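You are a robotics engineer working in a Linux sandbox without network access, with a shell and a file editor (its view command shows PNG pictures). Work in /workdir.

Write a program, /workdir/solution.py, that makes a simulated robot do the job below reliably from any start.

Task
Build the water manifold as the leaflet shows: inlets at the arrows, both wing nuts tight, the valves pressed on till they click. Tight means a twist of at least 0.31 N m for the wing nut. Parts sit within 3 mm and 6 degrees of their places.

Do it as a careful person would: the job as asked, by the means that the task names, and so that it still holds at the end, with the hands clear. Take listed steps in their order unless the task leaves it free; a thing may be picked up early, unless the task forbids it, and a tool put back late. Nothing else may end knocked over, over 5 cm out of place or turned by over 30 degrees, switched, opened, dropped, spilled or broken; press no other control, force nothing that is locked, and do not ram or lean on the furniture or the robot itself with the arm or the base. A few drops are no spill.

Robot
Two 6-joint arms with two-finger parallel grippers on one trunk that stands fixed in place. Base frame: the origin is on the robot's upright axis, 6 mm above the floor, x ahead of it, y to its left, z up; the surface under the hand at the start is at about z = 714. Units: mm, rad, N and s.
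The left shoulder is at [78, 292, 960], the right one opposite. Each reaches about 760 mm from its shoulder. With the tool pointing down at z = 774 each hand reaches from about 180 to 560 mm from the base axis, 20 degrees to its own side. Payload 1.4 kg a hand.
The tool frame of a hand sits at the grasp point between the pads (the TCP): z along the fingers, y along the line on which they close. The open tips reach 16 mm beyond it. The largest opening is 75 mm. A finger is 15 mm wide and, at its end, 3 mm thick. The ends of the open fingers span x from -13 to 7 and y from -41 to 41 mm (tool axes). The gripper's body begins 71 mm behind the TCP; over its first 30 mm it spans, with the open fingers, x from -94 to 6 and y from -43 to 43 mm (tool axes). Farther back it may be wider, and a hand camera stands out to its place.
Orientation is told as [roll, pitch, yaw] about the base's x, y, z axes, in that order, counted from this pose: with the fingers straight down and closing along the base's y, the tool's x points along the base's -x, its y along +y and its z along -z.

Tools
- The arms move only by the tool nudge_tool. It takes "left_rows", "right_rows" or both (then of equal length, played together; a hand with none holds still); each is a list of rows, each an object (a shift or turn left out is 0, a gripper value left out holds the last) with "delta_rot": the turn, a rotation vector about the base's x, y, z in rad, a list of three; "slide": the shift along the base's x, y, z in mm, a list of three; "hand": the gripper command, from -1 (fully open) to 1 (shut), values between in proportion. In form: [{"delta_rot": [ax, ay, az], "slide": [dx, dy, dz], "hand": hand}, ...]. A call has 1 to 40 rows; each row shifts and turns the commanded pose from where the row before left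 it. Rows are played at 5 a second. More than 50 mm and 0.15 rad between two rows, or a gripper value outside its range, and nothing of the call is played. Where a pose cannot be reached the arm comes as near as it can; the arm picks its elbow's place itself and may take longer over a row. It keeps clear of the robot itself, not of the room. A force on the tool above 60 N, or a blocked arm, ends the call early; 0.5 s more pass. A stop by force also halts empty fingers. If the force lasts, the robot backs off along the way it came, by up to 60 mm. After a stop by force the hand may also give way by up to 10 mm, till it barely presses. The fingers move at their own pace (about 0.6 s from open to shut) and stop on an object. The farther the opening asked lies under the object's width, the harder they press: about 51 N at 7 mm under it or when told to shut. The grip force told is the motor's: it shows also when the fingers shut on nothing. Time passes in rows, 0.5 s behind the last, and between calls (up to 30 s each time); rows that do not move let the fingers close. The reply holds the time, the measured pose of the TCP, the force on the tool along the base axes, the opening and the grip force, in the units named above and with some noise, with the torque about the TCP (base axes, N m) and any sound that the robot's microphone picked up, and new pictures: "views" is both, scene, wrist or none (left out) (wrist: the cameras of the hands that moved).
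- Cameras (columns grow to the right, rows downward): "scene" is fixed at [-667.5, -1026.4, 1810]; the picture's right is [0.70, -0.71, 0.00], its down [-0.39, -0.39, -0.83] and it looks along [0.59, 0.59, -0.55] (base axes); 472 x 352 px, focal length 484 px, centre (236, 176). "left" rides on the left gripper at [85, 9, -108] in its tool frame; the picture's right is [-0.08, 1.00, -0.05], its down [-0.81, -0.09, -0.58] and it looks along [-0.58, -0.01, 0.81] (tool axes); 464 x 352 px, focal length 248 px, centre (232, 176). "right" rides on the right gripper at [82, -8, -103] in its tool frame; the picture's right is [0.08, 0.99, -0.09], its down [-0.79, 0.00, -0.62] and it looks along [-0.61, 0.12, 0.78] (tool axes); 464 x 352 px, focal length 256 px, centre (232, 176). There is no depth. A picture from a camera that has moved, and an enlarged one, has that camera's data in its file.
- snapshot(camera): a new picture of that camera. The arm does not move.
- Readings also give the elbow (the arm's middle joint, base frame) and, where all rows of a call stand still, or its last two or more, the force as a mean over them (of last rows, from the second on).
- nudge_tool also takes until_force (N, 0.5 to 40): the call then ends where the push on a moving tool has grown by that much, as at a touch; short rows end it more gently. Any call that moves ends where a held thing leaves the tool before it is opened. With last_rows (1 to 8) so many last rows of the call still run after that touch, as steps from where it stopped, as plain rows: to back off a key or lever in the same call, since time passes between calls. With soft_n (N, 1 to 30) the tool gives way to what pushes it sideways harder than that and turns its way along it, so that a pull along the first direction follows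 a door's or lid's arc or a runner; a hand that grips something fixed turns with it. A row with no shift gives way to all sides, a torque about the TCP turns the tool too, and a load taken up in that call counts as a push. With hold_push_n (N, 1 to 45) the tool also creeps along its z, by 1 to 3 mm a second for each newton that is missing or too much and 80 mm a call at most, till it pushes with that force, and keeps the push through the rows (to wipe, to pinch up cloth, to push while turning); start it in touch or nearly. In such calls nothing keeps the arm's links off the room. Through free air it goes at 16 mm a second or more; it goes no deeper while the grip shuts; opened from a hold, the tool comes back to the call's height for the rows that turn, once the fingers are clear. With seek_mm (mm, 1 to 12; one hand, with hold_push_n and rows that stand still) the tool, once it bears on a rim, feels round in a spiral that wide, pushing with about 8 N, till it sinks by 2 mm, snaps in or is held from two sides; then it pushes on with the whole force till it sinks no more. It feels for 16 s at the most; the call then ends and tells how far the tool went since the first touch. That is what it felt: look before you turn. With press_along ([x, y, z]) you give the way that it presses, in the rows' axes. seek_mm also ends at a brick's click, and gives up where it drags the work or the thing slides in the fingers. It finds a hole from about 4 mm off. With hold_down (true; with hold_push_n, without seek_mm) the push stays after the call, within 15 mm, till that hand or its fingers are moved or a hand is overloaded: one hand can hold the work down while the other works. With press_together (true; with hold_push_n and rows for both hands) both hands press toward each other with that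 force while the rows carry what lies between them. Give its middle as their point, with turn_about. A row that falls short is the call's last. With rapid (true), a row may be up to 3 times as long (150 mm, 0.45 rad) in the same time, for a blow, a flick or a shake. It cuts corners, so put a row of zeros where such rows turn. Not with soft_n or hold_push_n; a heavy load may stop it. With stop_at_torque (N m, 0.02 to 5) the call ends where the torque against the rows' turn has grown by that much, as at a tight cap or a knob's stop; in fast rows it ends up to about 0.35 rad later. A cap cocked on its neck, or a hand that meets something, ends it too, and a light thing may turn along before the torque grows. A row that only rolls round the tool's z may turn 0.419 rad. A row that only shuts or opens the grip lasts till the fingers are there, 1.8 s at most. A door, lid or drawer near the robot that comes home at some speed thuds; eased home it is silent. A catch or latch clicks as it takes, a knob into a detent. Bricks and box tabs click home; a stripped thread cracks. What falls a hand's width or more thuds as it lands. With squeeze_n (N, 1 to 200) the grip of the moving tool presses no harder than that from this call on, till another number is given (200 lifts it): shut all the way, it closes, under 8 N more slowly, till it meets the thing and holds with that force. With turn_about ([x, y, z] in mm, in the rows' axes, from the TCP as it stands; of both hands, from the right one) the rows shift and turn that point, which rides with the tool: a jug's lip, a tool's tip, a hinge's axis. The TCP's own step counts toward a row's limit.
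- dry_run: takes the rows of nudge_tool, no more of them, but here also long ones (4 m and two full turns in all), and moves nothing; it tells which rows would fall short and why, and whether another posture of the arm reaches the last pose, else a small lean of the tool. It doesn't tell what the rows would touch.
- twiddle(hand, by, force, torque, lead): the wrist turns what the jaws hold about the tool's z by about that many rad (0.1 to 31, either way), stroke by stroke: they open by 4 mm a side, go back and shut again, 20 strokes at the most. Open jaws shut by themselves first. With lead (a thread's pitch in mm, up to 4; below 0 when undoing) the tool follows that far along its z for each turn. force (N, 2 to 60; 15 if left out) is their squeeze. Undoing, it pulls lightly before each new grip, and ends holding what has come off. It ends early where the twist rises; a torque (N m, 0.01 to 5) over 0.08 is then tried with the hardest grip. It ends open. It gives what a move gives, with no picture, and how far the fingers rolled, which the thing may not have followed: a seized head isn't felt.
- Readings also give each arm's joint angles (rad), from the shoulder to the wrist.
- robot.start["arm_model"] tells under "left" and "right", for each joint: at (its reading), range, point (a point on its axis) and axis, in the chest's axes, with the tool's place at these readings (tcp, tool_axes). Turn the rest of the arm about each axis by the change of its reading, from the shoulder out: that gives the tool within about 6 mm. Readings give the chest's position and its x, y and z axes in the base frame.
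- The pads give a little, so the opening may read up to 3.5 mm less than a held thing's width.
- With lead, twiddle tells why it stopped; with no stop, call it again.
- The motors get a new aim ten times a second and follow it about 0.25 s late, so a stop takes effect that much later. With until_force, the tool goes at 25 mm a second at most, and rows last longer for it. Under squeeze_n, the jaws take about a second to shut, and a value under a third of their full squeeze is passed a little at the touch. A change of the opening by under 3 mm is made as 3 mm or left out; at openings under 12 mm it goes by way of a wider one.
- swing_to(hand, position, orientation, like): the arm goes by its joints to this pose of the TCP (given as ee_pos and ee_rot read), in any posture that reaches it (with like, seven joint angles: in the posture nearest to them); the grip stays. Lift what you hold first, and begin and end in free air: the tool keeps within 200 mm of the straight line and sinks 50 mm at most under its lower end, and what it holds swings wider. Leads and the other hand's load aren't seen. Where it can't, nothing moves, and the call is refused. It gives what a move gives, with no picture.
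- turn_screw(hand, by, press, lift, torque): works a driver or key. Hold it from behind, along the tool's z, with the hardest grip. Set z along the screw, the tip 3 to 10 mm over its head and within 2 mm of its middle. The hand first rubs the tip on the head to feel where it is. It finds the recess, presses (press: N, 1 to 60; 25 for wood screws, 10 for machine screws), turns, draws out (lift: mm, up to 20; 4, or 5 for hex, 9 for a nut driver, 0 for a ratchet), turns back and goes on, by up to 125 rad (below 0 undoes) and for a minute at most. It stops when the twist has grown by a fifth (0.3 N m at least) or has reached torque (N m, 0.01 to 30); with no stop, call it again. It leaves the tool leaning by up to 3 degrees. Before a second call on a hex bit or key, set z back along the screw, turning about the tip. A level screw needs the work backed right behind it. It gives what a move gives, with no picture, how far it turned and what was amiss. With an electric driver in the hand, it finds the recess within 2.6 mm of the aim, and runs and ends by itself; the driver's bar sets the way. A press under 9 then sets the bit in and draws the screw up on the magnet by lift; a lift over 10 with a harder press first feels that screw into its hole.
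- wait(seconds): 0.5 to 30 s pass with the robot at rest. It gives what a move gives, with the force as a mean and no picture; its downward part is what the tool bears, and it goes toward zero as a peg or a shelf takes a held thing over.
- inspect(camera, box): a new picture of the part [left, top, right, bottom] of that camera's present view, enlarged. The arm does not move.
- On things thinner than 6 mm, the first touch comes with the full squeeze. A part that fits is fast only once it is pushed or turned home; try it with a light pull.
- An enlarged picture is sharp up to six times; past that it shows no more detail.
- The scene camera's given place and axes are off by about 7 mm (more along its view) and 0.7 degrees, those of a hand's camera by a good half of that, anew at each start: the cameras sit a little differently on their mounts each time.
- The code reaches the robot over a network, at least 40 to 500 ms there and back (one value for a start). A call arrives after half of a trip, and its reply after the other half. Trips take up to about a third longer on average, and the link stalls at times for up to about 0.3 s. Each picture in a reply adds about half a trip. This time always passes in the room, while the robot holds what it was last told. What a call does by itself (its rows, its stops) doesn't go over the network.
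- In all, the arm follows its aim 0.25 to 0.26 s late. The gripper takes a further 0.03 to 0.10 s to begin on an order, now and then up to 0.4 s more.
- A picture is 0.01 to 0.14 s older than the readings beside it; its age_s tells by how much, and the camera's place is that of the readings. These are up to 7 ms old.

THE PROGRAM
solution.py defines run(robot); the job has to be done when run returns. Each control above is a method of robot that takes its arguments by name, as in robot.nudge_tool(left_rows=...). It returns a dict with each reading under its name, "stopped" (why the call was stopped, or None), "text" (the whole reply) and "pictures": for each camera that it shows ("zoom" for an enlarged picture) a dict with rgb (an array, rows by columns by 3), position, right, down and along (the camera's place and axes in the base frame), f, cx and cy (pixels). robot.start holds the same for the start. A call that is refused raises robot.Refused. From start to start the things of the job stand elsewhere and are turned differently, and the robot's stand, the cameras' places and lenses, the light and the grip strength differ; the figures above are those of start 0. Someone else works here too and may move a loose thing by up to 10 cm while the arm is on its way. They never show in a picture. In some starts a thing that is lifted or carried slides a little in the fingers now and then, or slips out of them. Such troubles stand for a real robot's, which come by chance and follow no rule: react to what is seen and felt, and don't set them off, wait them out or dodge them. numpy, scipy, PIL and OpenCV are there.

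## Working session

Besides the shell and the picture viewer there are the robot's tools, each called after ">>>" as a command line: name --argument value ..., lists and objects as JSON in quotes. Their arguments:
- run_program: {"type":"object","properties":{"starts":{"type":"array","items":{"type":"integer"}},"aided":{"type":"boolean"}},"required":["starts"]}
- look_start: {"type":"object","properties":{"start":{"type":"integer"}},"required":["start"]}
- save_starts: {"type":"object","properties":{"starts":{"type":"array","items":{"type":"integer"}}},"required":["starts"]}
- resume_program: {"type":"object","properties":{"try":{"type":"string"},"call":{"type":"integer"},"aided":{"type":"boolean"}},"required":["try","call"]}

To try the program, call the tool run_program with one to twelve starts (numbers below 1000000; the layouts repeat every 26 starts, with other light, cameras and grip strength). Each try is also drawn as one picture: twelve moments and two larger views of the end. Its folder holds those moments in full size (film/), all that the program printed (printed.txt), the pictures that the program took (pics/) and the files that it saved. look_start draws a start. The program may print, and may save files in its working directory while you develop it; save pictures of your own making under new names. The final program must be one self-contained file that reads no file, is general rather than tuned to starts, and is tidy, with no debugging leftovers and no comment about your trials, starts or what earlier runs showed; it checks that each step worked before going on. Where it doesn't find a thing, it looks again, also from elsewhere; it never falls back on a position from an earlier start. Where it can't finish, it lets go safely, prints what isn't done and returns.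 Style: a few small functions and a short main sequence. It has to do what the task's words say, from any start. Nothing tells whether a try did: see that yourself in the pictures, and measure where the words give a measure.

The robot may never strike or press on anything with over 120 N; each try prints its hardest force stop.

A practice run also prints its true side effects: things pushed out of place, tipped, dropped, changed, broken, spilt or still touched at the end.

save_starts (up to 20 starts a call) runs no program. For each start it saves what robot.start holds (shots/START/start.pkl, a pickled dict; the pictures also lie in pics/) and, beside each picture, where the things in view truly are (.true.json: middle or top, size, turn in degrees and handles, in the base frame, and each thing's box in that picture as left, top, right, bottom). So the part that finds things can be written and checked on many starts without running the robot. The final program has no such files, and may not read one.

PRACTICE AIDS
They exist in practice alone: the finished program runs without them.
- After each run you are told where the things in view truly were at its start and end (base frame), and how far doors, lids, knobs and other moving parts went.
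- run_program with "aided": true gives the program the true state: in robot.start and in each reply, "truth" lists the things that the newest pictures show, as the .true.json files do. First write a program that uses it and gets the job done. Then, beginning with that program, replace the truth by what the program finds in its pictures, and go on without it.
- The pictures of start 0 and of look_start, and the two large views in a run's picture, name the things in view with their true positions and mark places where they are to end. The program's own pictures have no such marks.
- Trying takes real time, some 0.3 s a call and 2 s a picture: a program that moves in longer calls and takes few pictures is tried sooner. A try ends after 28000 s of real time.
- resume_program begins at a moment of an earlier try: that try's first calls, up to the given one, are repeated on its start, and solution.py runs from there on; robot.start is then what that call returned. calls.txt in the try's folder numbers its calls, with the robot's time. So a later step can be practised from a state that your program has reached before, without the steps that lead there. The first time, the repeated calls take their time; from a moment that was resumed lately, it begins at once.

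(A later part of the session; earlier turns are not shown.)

```bash
cd /workdir && ls && wc -l src/*.py && cat src/a_geom.py src/b_kit.py
```

```text
__pycache__
dev
mk.sh
mo.py
mont.py
old
pics
runs
shots
solution.py
src
start0
truth.py
  117 src/a_geom.py
  159 src/b_kit.py
  130 src/c_fit.py
  168 src/d_arm.py
  129 src/e_see.py
  107 src/f_plan.py
  186 src/g_job.py
   20 src/x_cal.py
   42 src/x_dbg.py
   17 src/x_dither.py
   34 src/x_pics.py
   19 src/x_pulse.py
   31 src/x_survey.py
   31 src/x_t1.py
 1190 total
import functools
import itertools

import cv2
import numpy as np
from scipy.spatial import ConvexHull
from scipy.spatial.transform import Rotation

X, Y, Z = np.eye(3)
rad = np.radians


# ---------------------------------------------------------------- poses (4 x 4 matrices, mm)

def unit(v):
    return v / np.maximum(np.linalg.norm(v, axis=-1, keepdims=True), 1e-12)


def pose(position=(0, 0, 0), turn=(0, 0, 0)):
    """A pose from a position and a rotation (vector or matrix)."""
    T, turn = np.eye(4), np.asarray(turn, float)
    T[:3, :3] = turn if turn.ndim == 2 else cv2.Rodrigues(turn)[0]
    T[:3, 3] = position
    return T


def spin(axis, degrees):
    return pose(turn=axis * rad(degrees))


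def inv(T):
    return pose(-T[:3, 3] @ T[:3, :3], T[:3, :3].T)


def carry(T, points):
    return np.asarray(points, float) @ T[:3, :3].T + T[:3, 3]


def moved(T, step):
    """T shifted by step[:3] and turned about its own origin by step[3:], in the outer axes."""
    return pose(T[:3, 3] + step[:3], pose(turn=step[3:])[:3, :3] @ T[:3, :3])


def between(A, B):
    """The step that moves A to B."""
    return np.r_[B[:3, 3] - A[:3, 3], Rotation.from_matrix(B[:3, :3] @ A[:3, :3].T).as_rotvec()]


def gap(A, B):
    """Distance (mm) and angle (degrees) between two poses."""
    step = between(A, B)
    return np.linalg.norm(step[:3]), np.degrees(np.linalg.norm(step[3:]))


# ---------------------------------------------------------------- shapes made of convex solids

def box(x, y, z):
    return np.array(list(itertools.product(x, y, z)), float)


def lathe(profile, x=0, y=0, sides=24):
    """Corners of an upright round solid; profile lists (radius, z)."""
    a = (np.arange(sides) + 0.5) * 2 * np.pi / sides
    return np.vstack([np.c_[x + r * np.cos(a), y + r * np.sin(a), np.full(sides, z)] for r, z in profile])


def both(value):
    return -value, value


class Shape:
    """Convex solids, each a (material, corners) pair, with points strung along their edges."""

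    def __init__(self, solids, spacing):
        self.solids, self.corners, samples = [], [corners for _, corners in solids], []
        for material, corners in solids:
            hull = ConvexHull(corners)
            planes = hull.equations[np.unique(hull.equations.round(4) + 0.0, axis=0, return_index=True)[1]]
            middle = (corners.min(0) + corners.max(0)) / 2
            self.solids.append((material, planes, middle, np.linalg.norm(corners - middle, axis=1).max()))
            for face, k in itertools.product(range(len(hull.simplices)), range(3)):
                other = hull.neighbors[face, k]
                n1, n2 = hull.equations[face, :3], hull.equations[other, :3]
                if other > face and n1 @ n2 < 0.9999:
                    a, b = corners[np.delete(hull.simplices[face], k)]
                    count = int(np.linalg.norm(b - a) / spacing) + 1
                    samples += [np.r_[a + (b - a) * (i + 0.5) / count, unit(b - a), n1, n2] for i in range(count)]
        self.points, self.tangents, self.face1, self.face2 = np.split(np.array(samples), 4, axis=1)

    def hit(self, T, eye, rays):
        """Distance and material of the first solid on each unit ray from eye; steel may mirror the wood."""
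        eye, rays = carry(inv(T), eye), rays @ T[:3, :3]
        depth, found = np.full(len(rays), np.inf), np.zeros(len(rays), int)
        for material, planes, middle, radius in self.solids:
            offset = middle - eye
            near = np.flatnonzero(offset @ offset - (rays @ offset) ** 2 < radius ** 2)
            slope = rays[near] @ planes[:, :3].T + 1e-12
            t = -(planes[:, :3] @ eye + planes[:, 3]) / slope
            entry = np.where(slope < 0, t, 0)
            enter, leave = entry.max(1), np.where(slope > 0, t, np.inf).min(1)
            first = (enter < leave) & (enter < depth[near])
            near = near[first]
            depth[near], found[near] = enter[first], material
            if material == STEEL:
                normals = planes[entry[first].argmax(1), :3]
                mirrored = rays[near] - 2 * np.vecdot(rays[near], normals)[:, None] * normals
                found[near[mirrored @ T[2, :3] < 0]] = WOOD
        return depth, found

    def clearance(self, T, points):
        """Distance of each point from the shape, below zero inside; underrated beyond edges."""
        points = carry(inv(T), points)
        out = np.full(len(points), 30.0)
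        for _, planes, middle, radius in self.solids:
            near = np.flatnonzero(((points - middle) ** 2).sum(1) < (radius + 30) ** 2)
            out[near] = np.minimum(out[near], (points[near] @ planes[:, :3].T + planes[:, 3]).max(1))
        return out
# ---------------------------------------------------------------- the kit
# The job's frame has its origin under the middle of the backboard, x towards the HOT label, y towards the arrows.

WOOD, WHITE, BLACK, STEEL, RED, BLUE, BRASS, COPPER, VAGUE, FINGER, GREY, BORE = range(12)
TONE_AXES = np.array([(1 / 3, 1 / 3, 1 / 3), (1.5, -1.5, 0), (-0.75, -0.75, 1.5)])    # light, red, blue
TONES = np.array([(0, 0, 0), (0.6, -0.3, 0.6), (-0.8, -0.3, 0.6), (0, -0.3, 0.6), (-0.4, 1.2, 0.1), (-0.3, -0.9, 1.5),
                  (-0.1, 0, -0.6), (0, 0.4, -0.2), (0, 0, 0), (-0.6, -0.3, 0.6), (0.1, -0.3, 0.6), (-0.9, -0.3, 0.6)])
TABLE, BAR_SEAT, STRAP_SEAT, NUT_SEAT, VALVE_SEAT, STUD_TOP = -15.0, 22.8, 48.8, 58.8, 54.8, 69.8
BAR_X, BRACKET_Y, STUB_Y = {RED: 42.0, BLUE: -42.0}, 95.2, 45.0
DOWN = np.diag([-1.0, 1, -1])
PLAY = 8    # how much wider than a part the jaws open round it


def along_x(corners):
    return corners[:, [2, 0, 1]]


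def beam(x, half_width, z, chamfer):
    low, high = z
    return np.vstack([box(x, both(half_width), (low + chamfer, high - chamfer)), box(x, both(half_width - chamfer), z)])


def backboard():
    solids = [(WOOD, box(both(130), both(360), (-0.1, 0))), (VAGUE, box(both(89.6), both(149.4), (0, 15))),
              (WHITE, box(both(89.8), both(149.6), (15, 16)))]
    for s, colour in ((-1, BLUE), (1, RED)):
        x, y = BAR_X[colour], s * BRACKET_Y
        span = (y - 12, y + 12)
        solids += [(colour, box((s * 70, s * 86.1), both(75.2), (15, 16.05))),
                   (colour, np.vstack([box((x,), (127,), (15, 16.05)), box((x - 11.2, x + 11.2), (147.2,), (15, 16.05))])),
                   (BLACK, box(both(68), span, (16, 26.8))),
                   (BLACK, np.vstack([box(both(30.5), span, (16, 45)), box(both(27.5), (y - 9, y + 9), (48,))])),
                   (GREY, lathe([(3.05, 47), (3.05, STUD_TOP - 0.6), (2.45, STUD_TOP)], 0, y, 16))]
        for u in both(1):
            solids += [(GREY, lathe([(4.1, 15), (4.1, 16.3)], u * 78.1, s * 138.1, 8)),
                       (BLACK, box((u * 53.9, u * 68), span, (16, 47.6)))]
            solids += [(BLACK, box((u * 57.1, u * 68), (y + k * 8.55, y + k * 12), (46.6, 56.6))) for k in both(1)]
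    return Shape(solids, 4)


def bar(colour):
    solids = [(colour, beam(both(18.1), 15.05, (-0.05, 30.05), 1.8)),
              (BRASS, along_x(lathe([(10.5, -112.2), (10.5, -118.5)], 0, 15, 6))),
              (colour, along_x(lathe([(13, 112.2), (13, 118)], 0, 15))),
              (BRASS, along_x(lathe([(10.5, 118), (10.5, 135)], 0, 15)))]
    for s in both(1):
        body = np.vstack([beam((s * 18.1, s * 80.2), 15, (0, 30), 1.8), box((s * 82,), both(13.2), (1.8, 28.2))])
        solids += [(BRASS, body), (BRASS, beam((s * 82, s * 112.2), 11, (4, 26), 1.4)),
                   (BRASS, lathe([(12, 30), (12, 32)], s * STUB_Y)),
                   (COPPER, lathe([(6.1, 32), (6.1, 45.4), (4.5, 47)], s * STUB_Y)),
                   (BORE, lathe([(3.7, 46), (3.7, 47.05)], s * STUB_Y))]
    return Shape(solids, 2.5)


def strap():
    return Shape([(STEEL, box(both(68), both(7.95), (0, 10))), (WOOD, lathe([(3.75, 9), (3.75, 10.05)]))], 2)


def wing_nut():
    wing = [(6, 9), (10.65, 18.8), (16, 19), (18, 12), (14.9, 5), (6, 1)]
    return Shape([(STEEL, lathe([(7.4, 0), (7.4, 8.8)])), (BORE, lathe([(3.5, -0.05), (3.5, 8.85)]))]
                 + [(STEEL, np.array([(s * r, y, z) for r, z in wing for y in both(1.5)])) for s in both(1)], 1)


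def valve(colour):
    handle = np.vstack([beam((17.3, 20.8), 4.3, (17.4, 42.7), 1), box((16.3, 21.8), both(3.3), (18.4, 41.7))])
    return Shape([(BRASS, lathe([(10.35, 0), (10.8, 0.45), (10.8, 40)])), (BORE, lathe([(6.2, -0.05), (6.2, 1)])),
                  (colour, lathe([(11.9, 40), (11.9, 53), (10.9, 54)])), (BORE, lathe([(6.4, 53), (6.4, 54.05)])),
                  (BRASS, along_x(lathe([(3.75, 5), (3.75, 16.3)], 0, 28, 12))), (colour, handle)], 1.5)


def gripper(opening, material=VAGUE, margin=1.5):
    """The fingers and the body behind them in the tool's frame, grown by a margin."""
    solids = [(VAGUE, box((-96, 10), both(75), (-43, -100)))]
    for s in both(1):
        tip, middle, root = (box((x - margin, 5.6 + margin), (s * (opening / 2 + 0.3 - margin), s * (opening / 2 + y + margin)), (z,))
                             for x, y, z in ((-5.6, 2.7, 16 + margin), (-27, 7.8, -12), (-60, 22, -45)))
        solids += [(material, np.vstack([tip, middle])), (material, np.vstack([middle, root]))]
    return Shape(solids, 2 if material == FINGER else 50)


def fixtures():
    """The job board with its cleats, guides, rails and pegs."""
    solids = [box(both(130), both(360), (TABLE, 0))]
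    for s, u in itertools.product(both(1), both(1)):
        solids += [box((u * 40, u * 102), (s * 100, s * 162), (0, 10)), box((u * 55, u * 80), (s * 184, s * 226), (0, 10)),
                   box((42 + u * 38, 48 + u * 38), (s * 244, s * 280), (0, 8)), lathe([(5, 0), (5, 10)], 70 + u * 35, s * 320, 8),
                   lathe([(2.5, 0), (2.5, 10)], -35, s * 320, 8)]
    return Shape([(WOOD, corners) for corners in solids], 100)


def leaflet():
    """The sheet on its stand, in strips, from the middle of its lower edge."""
    return Shape([(WHITE, carry(spin(Y, -60), box((s, s + 11), both(210), (-0.5, 0)))) for s in range(0, 297, 11)], 12)


def leaning(yaw, lean):
    """The tool's turn when it points down, leans forward by lean and faces yaw (degrees)."""
    return spin(Z, yaw) @ spin(Y, -lean) @ pose(turn=DOWN)


def pinches(width, places, yaws, leans, depths):
    """Grasps across a width, as (tool pose, width, cost); the fingertips go a depth past the place."""
    return [(pose(place) @ leaning(yaw, lean) @ pose((depth / 3 - 0.5, 0, depth - 16)), width, 0.5 * i + 0.4 * k)
            for i, place in enumerate(places) for yaw in yaws for lean in leans for k, depth in enumerate(depths)]


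class Part:
    """A loose part: the colour and point by which it is spotted, how it may lie and how it may be held."""

    def __init__(self, name, shape, colour, mark, stances, grasps, rests=(0,)):
        self.name, self.shape, self.colour, self.mark = name, shape, colour, np.array(mark, float)
        self.stances = [pose((0, 0, -carry(S, shape.points - mark)[:, 2].min())) @ S @ pose(-self.mark) for S in stances]
        low, high = shape.points.min(0), shape.points.max(0)
        self.middle, self.size = (low + high) / 2, np.linalg.norm(high - low)
        free = [g for g in grasps if shape.clearance(inv(g[0]), hand_points(g[1] + PLAY)).min() > 1.5]
        self.grasps, self.widths, self.costs = map(np.array, zip(*free))
        self.rests, self.T, self.fitted = rests, None, False


@functools.cache
def hand_points(opening):
    """Points all over the fingers, the gripper's body, the wrist and the camera, in the tool's frame."""
    points = [box(np.linspace(-97, 9, 6), np.linspace(-54, 54, 6), (-67,)), box((-97, -44, 9), (-54, 0, 54), (-100,)),
              box((62, 92, 122), (-32, 0, 32), (-90, -150)), box((-84, -4), both(38), (-150, -205))]
    for z in (16, 11, 5, -3, -12, -22, -33, -45, -60):
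        back, thick, margin = (np.interp(-z, (-16, 12, 45, 60), v) for v in ((-5.6, -27, -60, -85), (2.7, 7.8, 22, 22), (0, 1, 3, 3)))
        across = (opening / 2, opening / 2 + thick + margin)
        points += [box(np.linspace(back - margin, 5.6 + margin, 3 + int(-back / 20)), np.multiply(across, s), (z,)) for s in both(1)]
    return np.vstack(points)


def kit():
    """The ten parts, in the leaflet's order."""
    upright, any_lean, some_lean = np.eye(4), range(-130, 131, 10), range(-35, 51, 5)
    names, parts = {RED: "red", BLUE: "blue"}, []
    for colour in (BLUE, RED):
        parts.append(Part(names[colour] + " bar", bar(colour), colour, (0, 0, 20), [upright, spin(X, 90), spin(X, -90)],
                          pinches(30, [(x, 0, 15) for x in (0, 15, -15)], (0, 180), some_lean, (10, 5))))
    for _ in range(2):
        parts.append(Part("strap", strap(), STEEL, (0, 0, 5), [upright, spin(X, 90)],
                          pinches(16, [(x, 0, 5) for x in (0, 15, -15, 30, -30)], (0, 180), some_lean, (3.5, 2, 0.5))))
    for _ in range(2):
        lying = [spin(X, 90) @ spin(Z, roll) for roll in (0, 18, -18)]
        parts.append(Part("wing nut", wing_nut(), STEEL, (0, 0, 9), [upright, *lying, spin(X, 180)],
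                          pinches(36, [(0, 0, 12)], (90, 270), any_lean, (6, 4.5, 3))
                          + pinches(14.8, [(0, 0, 5)], (0, 180), some_lean, (4, 2.5, 1)), (0, 0, 1)))
    for colour in (RED, RED, BLUE, BLUE):
        lying = [spin(Y, -tilt) @ spin(Z, roll) for tilt in (88, 65, 115) for roll in (107, -107)]
        parts.append(Part(names[colour] + " valve", valve(colour), colour, (0, 0, 45),
                          [upright, *lying, spin(Y, -88) @ spin(Z, 45), spin(Y, -88) @ spin(Z, -45), spin(Y, 180)],
                          pinches(23.8, [(0, 0, 46), (0, 0, 51)], range(0, 360, 15), any_lean, (6,))
                          + pinches(21.6, [(0, 0, 8)], range(0, 360, 15), (-110, -90, -70, 70, 90, 110), (6,)), (0, 0, 0, 1, 2)))
    return parts


BOARD, FIXTURES = (backboard(), np.eye(4)), (fixtures(), np.eye(4))
```

```bash
cd /workdir && cat src/c_fit.py src/d_arm.py
```

```text
# ---------------------------------------------------------------- fitting shapes to pictures

class View:
    """A picture with its camera's pose and its colour gradients."""

    def __init__(self, picture, camera):
        self.rgb, self.camera = picture["rgb"], camera
        self.f, self.centre = picture["f"], np.array([picture["cx"], picture["cy"]]) - 0.5
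        self.size = np.array(self.rgb.shape[1::-1])
        smooth = cv2.GaussianBlur(self.rgb.astype(np.float32) + 25, (0, 0), 0.8)
        self.tones = cv2.transform(np.log(smooth), TONE_AXES)
        smooth = smooth ** 2
        around = cv2.blur(cv2.blur(smooth, (21, 21)), (21, 21)) * 2
        self.slopes = [cv2.transform(cv2.Sobel(smooth, -1, dx, 1 - dx, scale=1 / 8) / around, TONE_AXES)
                       for dx in (1, 0)]

    def shrunk(self, scale, point):
        """The same view with no more than scale pixels to a mm at the point."""
        k = min(1.0, scale * carry(inv(self.camera), point)[2] / self.f)
        (cx, cy), rgb = (self.centre + 0.5) * k, cv2.resize(self.rgb, None, fx=k, fy=k, interpolation=cv2.INTER_AREA)
        return View({"rgb": rgb, "f": self.f * k, "cx": cx, "cy": cy}, self.camera)

    def project(self, points):
        local = carry(inv(self.camera), points)
        return self.centre + self.f * local[..., :2] / np.maximum(local[..., 2:], 1)

    def rays(self, pixels):
        flat = (np.asarray(pixels, float) - self.centre) / self.f
        return unit(np.concatenate([flat, np.ones_like(flat[..., :1])], -1)) @ self.camera[:3, :3].T

    def shows(self, pixels, margin=3):
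        return ((pixels > margin) & (pixels < self.size - 1 - margin)).all(-1)

    def edge_strength(self, pixels, normals, change):
        """Contrast across the normals (n, 2) at the pixels (n, k, 2), where it suits the expected change of tone."""
        gx, gy = (sample(slope, pixels) for slope in self.slopes)
        nx, ny = normals[:, None, :1], normals[:, None, 1:]
        across, along = gx * nx + gy * ny, gy * nx - gx * ny
        size = np.sqrt(np.vecdot(across, across)) + 1e-6
        suits = np.vecdot(across, change[:, None]) / size
        return np.maximum(size - 0.7 * np.sqrt(np.vecdot(along, along)), 0) * np.clip((suits + 0.1) / 0.6, 0, 1)


def sample(image, pixels):
    return cv2.remap(image, pixels.astype(np.float32), None, cv2.INTER_LINEAR)


def first_hit(scene, eye, rays):
    depths, materials = zip(*[shape.hit(T, eye, rays) for shape, T in scene])
    return np.min(depths, 0), np.choose(np.argmin(depths, 0), materials)


def outline(view, shape, T, others=()):
    """Edge points of the shape that the view shows with different materials on their two sides."""
    eye, scene = view.camera[:3, 3], [(shape, T), *others]
    sight = carry(inv(T), eye) - shape.points
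    front1, front2 = (shape.face1 * sight).sum(1) > 0, (shape.face2 * sight).sum(1) > 0
    crease = front1 & front2 & ((shape.face1 * shape.face2).sum(1) < 0.8)
    index = np.flatnonzero((front1 != front2) | crease)
    index = index[view.shows(view.project(carry(T, shape.points[index])))]
    points = carry(T, shape.points[index])
    pixels, distance = view.project(points), np.linalg.norm(points - eye, axis=1)
    along = view.project(points + 0.1 * shape.tangents[index] @ T[:3, :3].T) - pixels
    normals = unit(along[:, ::-1] * [1, -1])
    depth, material = first_hit(scene, eye, view.rays(np.vstack([pixels + k * normals for k in (-1.2, 0, 1.2)])))
    depth, material = depth.reshape(3, -1), material.reshape(3, -1)
    keep = (material[0] != material[2]) & (depth[1] > distance - 0.6) & (depth.min(0) > distance - 12)
    keep &= (material != VAGUE).all(0) & (np.linalg.norm(along, axis=1) > 0.02 * view.f / distance)
    return index[keep], pixels[keep], normals[keep], unit(TONES[material[2, keep]] - TONES[material[0, keep]])


def nearest_edges(view, pixels, normals, change, reach):
    """Offset along each normal to the most likely edge, and how far that edge can be trusted."""
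    steps = np.arange(-np.ceil(reach) - 1, np.ceil(reach) + 2)
    strength = view.edge_strength(pixels[:, None] + steps[:, None] * normals[:, None], normals, change)
    inner = strength[:, 1:-1]
    peaks = np.where((inner >= strength[:, :-2]) & (inner >= strength[:, 2:]), inner, 0)
    rows, best = np.arange(len(pixels)), np.argmax(np.sqrt(peaks) * np.exp(-0.5 * (steps[1:-1] / reach) ** 2), 1)
    a, b, c = (strength[rows, best + k] for k in range(3))
    offset = steps[best + 1] + np.clip(0.5 * (a - c) / np.minimum(a - 2 * b + c, -1e-6), -0.5, 0.5)
    return offset, np.clip((peaks[rows, best] - 0.012) / 0.05, 0, 1)


def fit(views, shape, T, others=(), spread=(10, 0.1), reaches=(8, 5, 3, 2), known=None):
    """Refine the pose T so that the shape's outline lies on the edges in the views.

    Returns the pose, the share of the outline that met an edge, and the pose's information matrix.
    """
    start = T
    known = np.diag(np.repeat(np.array(spread, float) ** -2, 3)) if known is None else known
    for reach in reaches:
        found = []
        for view in views:
            index, pixels, normals, change = outline(view, shape, T, others)
            if len(index):
                offset, trust = nearest_edges(view, pixels, normals, change, reach)
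                found.append((view, shape.points[index], normals, (pixels * normals).sum(1) + offset, trust))
        if not found:
            return T, 0.0, known
        trust = np.concatenate([f[4] for f in found])
        for scale in (reach, reach / 2, reach / 3, reach / 3):
            error, jacobian = map(np.concatenate, zip(*[edge_errors(T, *f[:4]) for f in found]))
            weight = 0.2 * trust / (1 + (error / scale) ** 2) ** 2
            information = jacobian.T * weight @ jacobian + known
            T = moved(T, np.linalg.solve(information, jacobian.T * weight @ error + known @ between(T, start)))
    return T, float(np.mean(np.sqrt(trust) * (np.abs(error) < 1.2))), information


def edge_errors(T, view, points, normals, seen):
    """Pixel errors across the edges, and how a step of the pose T changes them."""
    points = carry(T, points)
    local = carry(inv(view.camera), points)
    flat = (local[:, :2] / local[:, 2:] * normals).sum(1)
    slope = np.c_[normals, -flat] * view.f / local[:, 2:] @ view.camera[:3, :3].T
    return seen - view.f * flat - normals @ view.centre, np.c_[slope, np.cross(points - T[:3, 3], slope)]


def slide(view, shape, T, reach, others=(), step=1):
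    """Shift T across the view by up to reach pixels to where its outline meets most edges."""
    index, pixels, normals, change = outline(view, shape, T, others)
    if len(index) < 10:
        return T, 0.0
    every = len(index) // 300 + 1
    shifts = np.mgrid[-reach:reach + 1:step, -reach:reach + 1:step].reshape(2, -1).T
    strength = view.edge_strength(pixels[::every, None] + shifts, normals[::every], change[::every])
    score = np.sqrt(np.minimum(strength, 0.1) / 0.1).mean(0)
    depth = carry(inv(view.camera), carry(T, shape.points[index]))[:, 2].mean()
    return pose(view.camera[:3, :2] @ shifts[score.argmax()] * depth / view.f) @ T, float(score.max())


# ---------------------------------------------------------------- the arms

SIDES = {"left": 1, "right": -1}
WRIST = np.array([-44.0, 0, -166])
UPPER_ARM, FOREARM, CRANK, WRIST_LINK = 264.0, 252.2, 0.2405, 74.5
LOWEST = np.array([-2.0, -1.2, 0.50, -1.46, -1.40, -1.98])
HIGHEST = np.array([2.0, 1.9, 2.90, 1.48, 1.40, 1.98])
STICTION = np.array([0.008, 0.023, 0.016, 0.017, 0.016, 0.017])
BACKLASH = np.array([0.0034, 0.0015, 0.0004, 0.0011, 0.0022, 0.0017])


def joints_at(T):
    """The six joint angles that put the TCP at T (one pose or a stack of them, seen from the shoulder)."""
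    x, z = T[..., :3, 0], T[..., :3, 2]
    wrist = T[..., :3, 3] + T[..., :3, :3] @ WRIST
    ahead = unit(wrist * [1, 1, 0])
    across = np.cross(Z, ahead)
    link = np.arctan2(np.vecdot(z, ahead), z[..., 2]) % (2 * np.pi)
    out, up = np.vecdot(wrist, ahead) - 20 - WRIST_LINK * np.sin(link), wrist[..., 2] - WRIST_LINK * np.cos(link)
    bend = np.arccos(np.clip((out ** 2 + up ** 2 - UPPER_ARM ** 2 - FOREARM ** 2) / (2 * UPPER_ARM * FOREARM), -1, 1))
    shoulder = np.arctan2(out, up) - np.arctan2(FOREARM * np.sin(bend), UPPER_ARM + FOREARM * np.cos(bend))
    pivot = unit(np.cross(across, z))
    return np.stack([np.arctan2(ahead[..., 1], ahead[..., 0]), shoulder, bend + CRANK, link - shoulder - bend - CRANK,
                     np.arcsin(np.clip(np.vecdot(z, across), -1, 1)),
                     np.arctan2(np.vecdot(x, np.cross(z, pivot)), np.vecdot(x, pivot))], -1)


def tool_at(q):
    """The pose of the TCP at the joint angles q, seen from the shoulder."""
    ahead, across = np.array([[np.cos(q[0]), np.sin(q[0]), 0], [-np.sin(q[0]), np.cos(q[0]), 0]])
    upper, fore, link = (np.sin(a) * ahead + np.cos(a) * Z for a in (q[1], q[1] + q[2] - CRANK, q[1:4].sum()))
    z, pivot = np.cos(q[4]) * link + np.sin(q[4]) * across, np.cross(across, link)
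    x = np.cos(q[5]) * pivot + np.sin(q[5]) * np.cross(z, pivot)
    axes = np.c_[x, np.cross(z, x), z]
    return pose(20 * ahead + UPPER_ARM * upper + FOREARM * fore + WRIST_LINK * link - axes @ WRIST, axes)


def sag(q):
    """What the arm's weight bends into its joints, unseen by the motors."""
    lean = np.cos(q[4]) * np.sin(q[1:4].sum())
    return 0.004 * np.array([0, np.sin(q[1]), np.sin(q[1] + q[2] - CRANK), lean + np.tanh(20 * lean) / 2, 0, 0])


class Arm:
    """One arm with its camera. Its poses are in the job's frame, corrected by every sight of the backboard."""

    def __init__(self, robot, side):
        self.robot, self.side, self.origin = robot, side, np.array([60, 300 * SIDES[side], 960])
        self.shoulder, self.errors, self.slack, self.motors = pose(self.origin), np.zeros(15), 0, None
        self.doubt = np.diag(np.repeat([50, 0.012, 0.1, 0.015, 0.05, 0.006], [3, 2, 1, 3, 3, 3]) ** 2)
        self.lead = np.array([-STICTION, STICTION])
        self.read(robot.start)
        self.aim = self.reading
        picture = robot.start["pictures"][side]
        axes = Rotation.from_matrix(np.c_[picture["right"], picture["down"], picture["along"]]).as_matrix()
        self.lens = View(picture, np.eye(4))
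        self.mount = inv(self.reading) @ pose(picture["position"] - self.origin, axes)

    def read(self, reply):
        self.reply, self.opening = reply, reply[self.side + "_opening"]
        self.force = np.array(reply[self.side + "_contact_force"])
        turn = Rotation.from_euler("xyz", reply[self.side + "_ee_rot"]).as_matrix()
        self.reading = pose(reply[self.side + "_ee_pos"] - self.origin, turn @ DOWN)
        motors = joints_at(self.reading)
        step = motors - (motors if self.motors is None else self.motors)
        self.motors, self.slack = motors, np.clip(self.slack - step, -BACKLASH, BACKLASH)
        self.doubt[6:12, 6:12] += np.diag(1e-6 * np.repeat([1, 4], 3) * (np.abs(step).max() + 0.05))

    def joints_with(self, errors):
        return self.motors + errors[6:12] + sag(self.motors) + self.slack

    def camera_with(self, errors):
        tool = moved(self.shoulder, errors[:6]) @ tool_at(self.joints_with(errors))
        return tool @ pose(turn=errors[12:]) @ self.mount

    base = property(lambda self: moved(self.shoulder, self.errors[:6]))
    q = property(lambda self: self.joints_with(self.errors))
    tool = property(lambda self: self.base @ tool_at(self.q))
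    camera = property(lambda self: self.camera_with(self.errors))

    def joints(self, T):
        return joints_at(inv(self.base) @ T)

    def leeway(self, q):
        """How far (rad) the joints stay inside their working range."""
        q = q - self.errors[6:12]
        return np.minimum(q - LOWEST, HIGHEST - q).min(-1)

    def learn(self, seen, information):
        """Kalman update of the arm's errors, from the pose at which the backboard was seen instead of the origin."""
        camera, before, noise = inv(seen) @ self.camera, self.errors, np.linalg.inv(information)
        noise += np.diag(np.repeat([0.1, 0.001], 3) ** 2)
        for _ in range(3):
            back = inv(self.camera)
            J = np.array([between(np.eye(4), self.camera_with(self.errors + step) @ back) for step in np.eye(15) / 1e5]).T * 1e5
            gain = self.doubt @ J.T @ np.linalg.inv(J @ self.doubt @ J.T + noise)
            self.errors = before + gain @ (between(np.eye(4), camera @ back) + J @ (self.errors - before))
        self.doubt = self.doubt - gain @ J @ self.doubt

    def play(self, aims, hand=None, **options):
        """Send the commanded pose through aims. Tells whether all rows were played."""
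        rows = []
        for aim in aims:
            step = between(self.aim, aim)
            count = int(max(np.linalg.norm(step[:3]) / 48, np.linalg.norm(step[3:]) / 0.145)) + 1
            rows += [{"slide": (step[:3] / count).tolist(), "delta_rot": (step[3:] / count).tolist()}] * count
            self.aim = aim
        if hand is not None:
            rows[0] = dict(rows[0], hand=hand)
        for first in range(0, len(rows), 40):
            self.read(self.robot.nudge_tool(**{self.side + "_rows": rows[first:first + 40]}, **options))
            if self.reply["stopped"] or "out of reach" in self.reply["text"]:
                self.aim = self.reading
                return False
        return True

    def drive(self, path, learn=True, **options):
        """Follow a path of joint angles, each joint commanded ahead by what it needs to get moving."""
        before, aims, way = self.q, [], np.zeros(6)
        for last, q in zip([before, *path], path):
            way = np.where(np.abs(q - last) > 0.0007, np.sign(q - last), way)
            command = q + np.where(way == 0, self.lead.mean(0), self.lead[(way > 0) * 1, range(6)])
            aims.append(tool_at(command - self.errors[6:12] - sag(q)))
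        done = self.play(aims + aims[-1:], **options)
        if done and learn:
            lag, stuck = command - self.q, np.abs(self.q - before) < 0.001
            for j in np.flatnonzero(way):
                own = int(way[j] > 0)
                self.lead[own, j] += (1 if stuck[j] else 0.7) * (lag[j] - self.lead[own, j])
                width = np.clip(self.lead[1, j] - self.lead[0, j], STICTION[j], 3 * STICTION[j])
                self.lead[1 - own, j] = self.lead[own, j] - way[j] * width
        return done

    def line(self, goal, pace=30, **options):
        """Go straight to a pose, pace mm a row."""
        start = self.tool
        step = between(start, goal)
        count = int(max(np.linalg.norm(step[:3]) / pace, np.linalg.norm(step[3:]) / (0.004 * pace))) + 1
        return self.drive(self.joints(np.array([moved(start, step * (i + 1) / count) for i in range(count)])), **options)

    def arc(self, goal, lift=0.0):
        """A path to the joint angles goal, on which the shoulder rises by lift (rad)."""
        step = goal - self.q
        count = int(max(np.abs(step / [0.07, 0.07, 0.09, 0.12, 0.12, 0.12]).max(), 1) + lift / 0.025) + 1
        share = np.arange(1, count + 1)[:, None] / count
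        return self.q + step * (3 - 2 * share) * share ** 2 - lift * np.sin(np.pi * share) * np.eye(6)[1]

    def settle(self, goal, within=0.6, tries=5):
        """Correct the rest error until the TCP is within so many mm (and degrees) of the goal."""
        for _ in range(tries):
            if max(gap(self.tool, goal)) < within:
                break
            self.drive([self.joints(goal)])

    def set_jaws(self, opening, **options):
        self.play([self.aim], hand=float(np.clip(1 - opening / 37.5, -1, 1)), **options)

    def picture(self, point=None, span=None):
        """The camera's view; with a point, the part of it that shows span mm around that point, enlarged."""
        if point is None:
            return View(self.robot.snapshot(camera=self.side)["pictures"][self.side], self.camera)
        point, size = carry(inv(self.camera), point), self.lens.size
        part = size * np.clip(span * self.lens.f / max(point[2], 1) / size[1], 1 / 6, 1)
        corner = np.clip(self.lens.project(point) - part / 2, 0, size - part)
        reply = self.robot.inspect(camera=self.side, box=[*map(float, corner), *map(float, corner + part)])
        return View(reply["pictures"]["zoom"], self.camera)
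```

```bash
cd /workdir && cat src/e_see.py src/f_plan.py
```

```text
# ---------------------------------------------------------------- finding things

PARKED = np.array([0.5, -0.45, 1.9, 1.45, 0, 0])
SIGHT = unit(np.array([0, -0.3, 1]))    # the middle of what a camera sees past the fingers, in its own axes


def patches(mask, least):
    """The middles of the mask's patches of at least so many pixels, largest first."""
    _, _, stats, middles = cv2.connectedComponentsWithStats(mask.astype(np.uint8))
    return [middles[i] for i in 1 + np.argsort(-stats[1:, 4]) if stats[i, 4] >= least]


def on_level(view, pixel, z):
    eye, ray = view.camera[:3, 3], view.rays(pixel)
    return eye + ray * (z - eye[2]) / ray[..., 2:]


def lookout(arm, target, distance, yaw=0, lean=-15):
    """Joint angles from which the camera sees the target, with the tool turned as nearly as it can as asked."""
    turns = sorted(itertools.product(range(-120, 121, 15), range(-15, 61, 5)),
                   key=lambda t: abs(t[0] - yaw) + 3 * abs(t[1] - lean))
    q = arm.joints(pose(target) @ np.array([leaning(*t) for t in turns]) @ pose(-carry(arm.mount, SIGHT * distance)))
    return q[np.argmax(np.minimum(arm.leeway(q), 0.03))]


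def mount_by_fingers(arm, view):
    """The camera's place on the tool as the open fingers in the view tell it, or None."""
    fingers = gripper(arm.opening, FINGER, 0)
    tool = view.camera @ inv(arm.mount)
    tool, share, _ = fit([view], fingers, slide(view, fingers, tool, 20)[0], spread=(6, 0.0001))
    return inv(tool) @ view.camera if share > 0.6 else None


def board_in(arm, view):
    """The pose of the backboard in a view, or None. Any two blue patches may be the ends of its COLD label."""
    hand, fits, eye = [(gripper(arm.opening, margin=4), arm.tool)], [], view.camera[:3, 3]
    ends = [on_level(view, pixel, 750) - eye for pixel in patches(view.tones[..., 2] > 0.45, 40)[:6]]
    for a, b in itertools.permutations(ends, 2):
        scale = 96 / np.linalg.norm(b - a)
        if 0.7 < scale < 1.4:
            guess = pose(eye + scale * (a + b) / 2, Z * np.arctan2(a[0] - b[0], b[1] - a[1])) @ pose((78, 0, -16))
            fits.append(fit([view], BOARD[0], guess, hand, (30, 0.1), (12, 10, 8, 5, 3, 2)))
    T, share, _ = max(fits, key=lambda f: f[1], default=(None, 0, None))
    return T if share > 0.6 else None


def sight_board(arm, view, others=()):
    """Correct the arm's idea of where it is, and the view's, by what the view shows of the backboard."""
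    others = [(gripper(arm.opening, margin=2), arm.tool), *others]
    for reach in (0, 30):
        T, _ = slide(view, *BOARD, reach, others, 2)
        T, share, information = fit([view], BOARD[0], T, others, (20, 0.05), (4 + reach / 3, 4, 3, 2))
        if share > 0.65 and merit(view, BOARD[0], T, share, others) > 40:
            arm.learn(T, information)
            view.camera = arm.camera
            return True
    return False


def parked(arm):
    return PARKED * [SIDES[arm.side], 1, 1, 1, 1, 1]


def find_board(arm):
    """Find the backboard, and by it and by the fingers how the arm and its camera truly stand."""
    side, mounts = SIDES[arm.side], []

    def look(*where):
        arm.drive(arm.arc(lookout(arm, *where)))
        view = arm.picture()
        mounts.extend(mount for mount in [mount_by_fingers(arm, view)] if mount is not None)
        arm.mount[:3, 3] = np.median(mounts or [arm.mount], 0)[:3, 3]
        view.camera = arm.camera
        return view

    for x, y in ((400, 0), (480, 0), (320, 0), (420, 200), (420, -200)):
        T = board_in(arm, look((x, y, 750), 400, -30 * side, 5))
        if T is not None:
            break
    else:
        raise Trouble("the backboard was not found")
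    level = pose(T[:3, 3], Z * np.arctan2(T[1, 0], T[0, 0]))
    arm.shoulder = inv(level) @ arm.shoulder
    arm.learn(inv(level) @ T, np.diag(np.repeat([3, 0.02], 3) ** -2))
    for distance, yaw, lean in ((300, -30, 15), (260, -30, -10), (300, 50, 0), (280, -100, 20), (300, 0, 40)):
        sight_board(arm, look((0, 20 * side, 30), distance, yaw * side, lean))


def floor_at(points):
    return np.where((np.abs(points[..., :2]) < (130, 360)).all(-1), 0, TABLE)


def spots(view, colour, known):
    """Pixels where a patch of that colour lies on the table and none of the known things accounts for it."""
    middle = np.array([-100, 110, 150])
    contrast = view.tones - (cv2.medianBlur(np.clip(view.tones * 60 + middle, 0, 255).astype(np.uint8), 51) - middle) / 60
    blue = view.tones[..., 2] > 0.3
    mask = {RED: contrast[..., 1] > 0.55, BLUE: blue, STEEL: (contrast[..., 2] > 0.17) & ~blue}[colour]
    pixels = np.argwhere(mask)[:, ::-1]
    free = (np.abs(on_level(view, pixels, 0)[:, :2]) < (330, 560)).all(1)
    for shift in ((0, 0), (3, 0), (-3, 0), (0, 3), (0, -3)):
        free &= np.isin(first_hit(known, view.camera[:3, 3], view.rays(pixels + shift))[1], WOOD)
    mask[tuple(pixels[~free, ::-1].T)] = False
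    return patches(mask, 20)


def merit(view, shape, T, share, others):
    """How much more of the shape's outline meets edges than would by chance."""
    return (share - 0.4) * len(outline(view, shape, T, others)[0])


def search(view, part, ray, others):
    """The pose of the part, lying about where the ray from the camera ends, that best fits the view, and its share."""
    eye, guesses = view.camera[:3, 3], []
    point = eye + ray * (10 - eye[2]) / ray[2]
    scale = 7 / np.sqrt(part.size)
    coarse, fine = view.shrunk(scale, point), view.shrunk(2.5 * scale, point)
    for stance, yaw in itertools.product(part.stances, np.arange(0, 360, 9 * scale)):
        level = floor_at(point) + carry(stance, part.mark)[2]
        T = pose(eye + ray * (level - eye[2]) / ray[2] - carry(stance, part.mark)) @ spin(Z, yaw) @ stance
        guesses.append(slide(coarse, part.shape, T, 10, others[:1], 2))
    best = [T for T, _ in sorted(guesses, key=lambda g: -g[1])[:16]]
    for picture, reaches, count in ((coarse, (3, 2), 5), (fine, (5, 3, 2, 2), 1)):
        fits = [fit([picture], part.shape, T, others, (6, 0.25), reaches)[:2] for T in best]
        fits.sort(key=lambda f: -merit(picture, part.shape, *f, others))
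        best = [T for T, _ in fits[:count]]
    return fits[0]


# ---------------------------------------------------------------- planning

HOVER = 45


class Relief:
    """How high things stand over the table, on a 1 mm grid."""
    CORNER, CELLS = np.array([-400, -700]), np.array([900, 1400])

    def __init__(self, things):
        self.grown = {0: np.full(self.CELLS, TABLE, np.float32)}
        solids = [carry(T, corners) for shape, T in [FIXTURES, *things] for corners in shape.corners]
        for corners in sorted(solids, key=lambda c: c[:, 2].max()):
            cells = np.int32(np.round(corners[:, :2] - self.CORNER))
            cv2.fillConvexPoly(self.grown[0], cv2.convexHull(cells[:, ::-1].copy()), corners[:, 2].max())

    def under(self, points, margin):
        """The height of the highest thing within a margin (mm) round each point."""
        if margin not in self.grown:
            self.grown[margin] = cv2.dilate(self.grown[0], cv2.getStructuringElement(cv2.MORPH_ELLIPSE, (2 * margin + 1,) * 2))
        cells = np.clip(points[..., :2] - self.CORNER + 0.5, 0, self.CELLS - 1).astype(int)
        return self.grown[margin][cells[..., 0], cells[..., 1]]

    def clearance(self, poses, points, margin):
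        """The least height of the points over the relief, at each of the poses."""
        points = points @ poses[:, :3, :3].transpose(0, 2, 1) + poses[:, None, :3, 3]
        return (points[..., 2] - self.under(points, margin)).min(1)


def raised(T, height):
    return pose(Z * height) @ T


def awkwardness(arm, relief, tools, width):
    """A cost for each tool pose with the jaws round a width: endless where it can't be reached or hits something."""
    cost = np.full(len(tools), np.inf)
    index = np.flatnonzero(tools[:, 2, 2] < -0.3)
    index = index[arm.leeway(arm.joints(raised(tools[index], HOVER))) > 0]
    leeway = arm.leeway(arm.joints(tools[index]))
    tight, roomy = (relief.clearance(tools[index], hand_points(width + PLAY), margin) for margin in (1, 5))
    lean = np.arccos(np.clip(-tools[index, 2, 2], -1, 1))
    cost[index] = np.where((leeway > 0) & (tight > 0), lean ** 2 + 10 * np.maximum(0.12 - leeway, 0) + 2 * (roomy < 0), np.inf)
    return cost


def resting_places(part, relief, count):
    """Poses in which the part can be put down on a free, flat spot."""
    random, places = np.random.default_rng(count), []
    points = part.shape.points[::7]
    for _ in range(20 * count):
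        T = pose(random.uniform((-175, -450, 0), (140, 450, 0)), Z * random.uniform(0, 2 * np.pi))
        T = T @ part.stances[random.choice(part.rests)]
        at = carry(T, points)
        foot, level = at[:, 2] < 2, floor_at(at).min()
        if (floor_at(at[foot] + np.sign(at[foot]) * 8) == level).all() and at[:, 0].min() > -185:
            if (relief.under(at, 10) <= level + np.where(foot, 0, at[:, 2])).all():
                places.append(raised(T, level))
        if len(places) == count:
            break
    return places


class Plan:
    """The least awkward way to bring a part to one of its goals, in up to four moves by either arm."""

    def __init__(self, arms, part, relief, goals, effort):
        self.arms, self.part, self.relief, self.goals = arms, part, relief, len(goals)
        self.places = np.array([T for T, _ in goals] + resting_places(part, relief, effort))
        self.left = np.r_[[extra for _, extra in goals], np.full(len(self.places) - len(goals), np.inf)]
        cost = self.costs(self.places)
        for _ in range(4):
            self.onward = (cost + self.left).min(2)
            self.left[self.goals:] = 3 + (cost + self.onward[..., None]).min((0, 1))[self.goals:]

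    def costs(self, places):
        """The cost of each arm's holding the part in each grasp at each of the places."""
        part = self.part
        cost = np.zeros((len(self.arms), len(part.grasps), len(places))) + part.costs[:, None]
        for (i, arm), width in itertools.product(enumerate(self.arms), set(part.widths)):
            some = part.widths == width
            tools = (places @ part.grasps[some, None]).reshape(-1, 4, 4)
            cost[i, some] += awkwardness(arm, self.relief, tools, width).reshape(-1, len(places))
        return cost

    def grasp(self):
        """The arm, grasp and width with which to take the part from where it lies, or None."""
        T = levelled(self.part)
        away = [np.abs(arm.joints(T @ self.part.grasps) - arm.q).max(1) for arm in self.arms]
        total = self.costs(T[None])[..., 0] + self.onward + np.minimum(away, 0.5)
        arm, index = np.unravel_index(total.argmin(), total.shape)
        self.cost = total.min()
        if total.min() < np.inf:
            return self.arms[arm], inv(self.part.T) @ T @ self.part.grasps[index], self.part.widths[index]

    def destination(self, arm, grasp, width):
        """Where to bring the part in the grasp that came about, and whether that is a goal."""
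        cost = awkwardness(arm, self.relief, self.places @ grasp, width) + np.minimum(self.left, 100)
        return (self.places[cost.argmin()], cost.argmin() < self.goals) if cost.min() < np.inf else (None, False)


def levelled(part):
    """The part's pose; for a lying wing nut, the one with its wings level."""
    if part.name != "wing nut" or abs(part.T[2, 2]) > 0.7:
        return part.T
    return part.T @ pose(turn=Z * -np.arctan(part.T[2, 0] / part.T[2, 1]))
```

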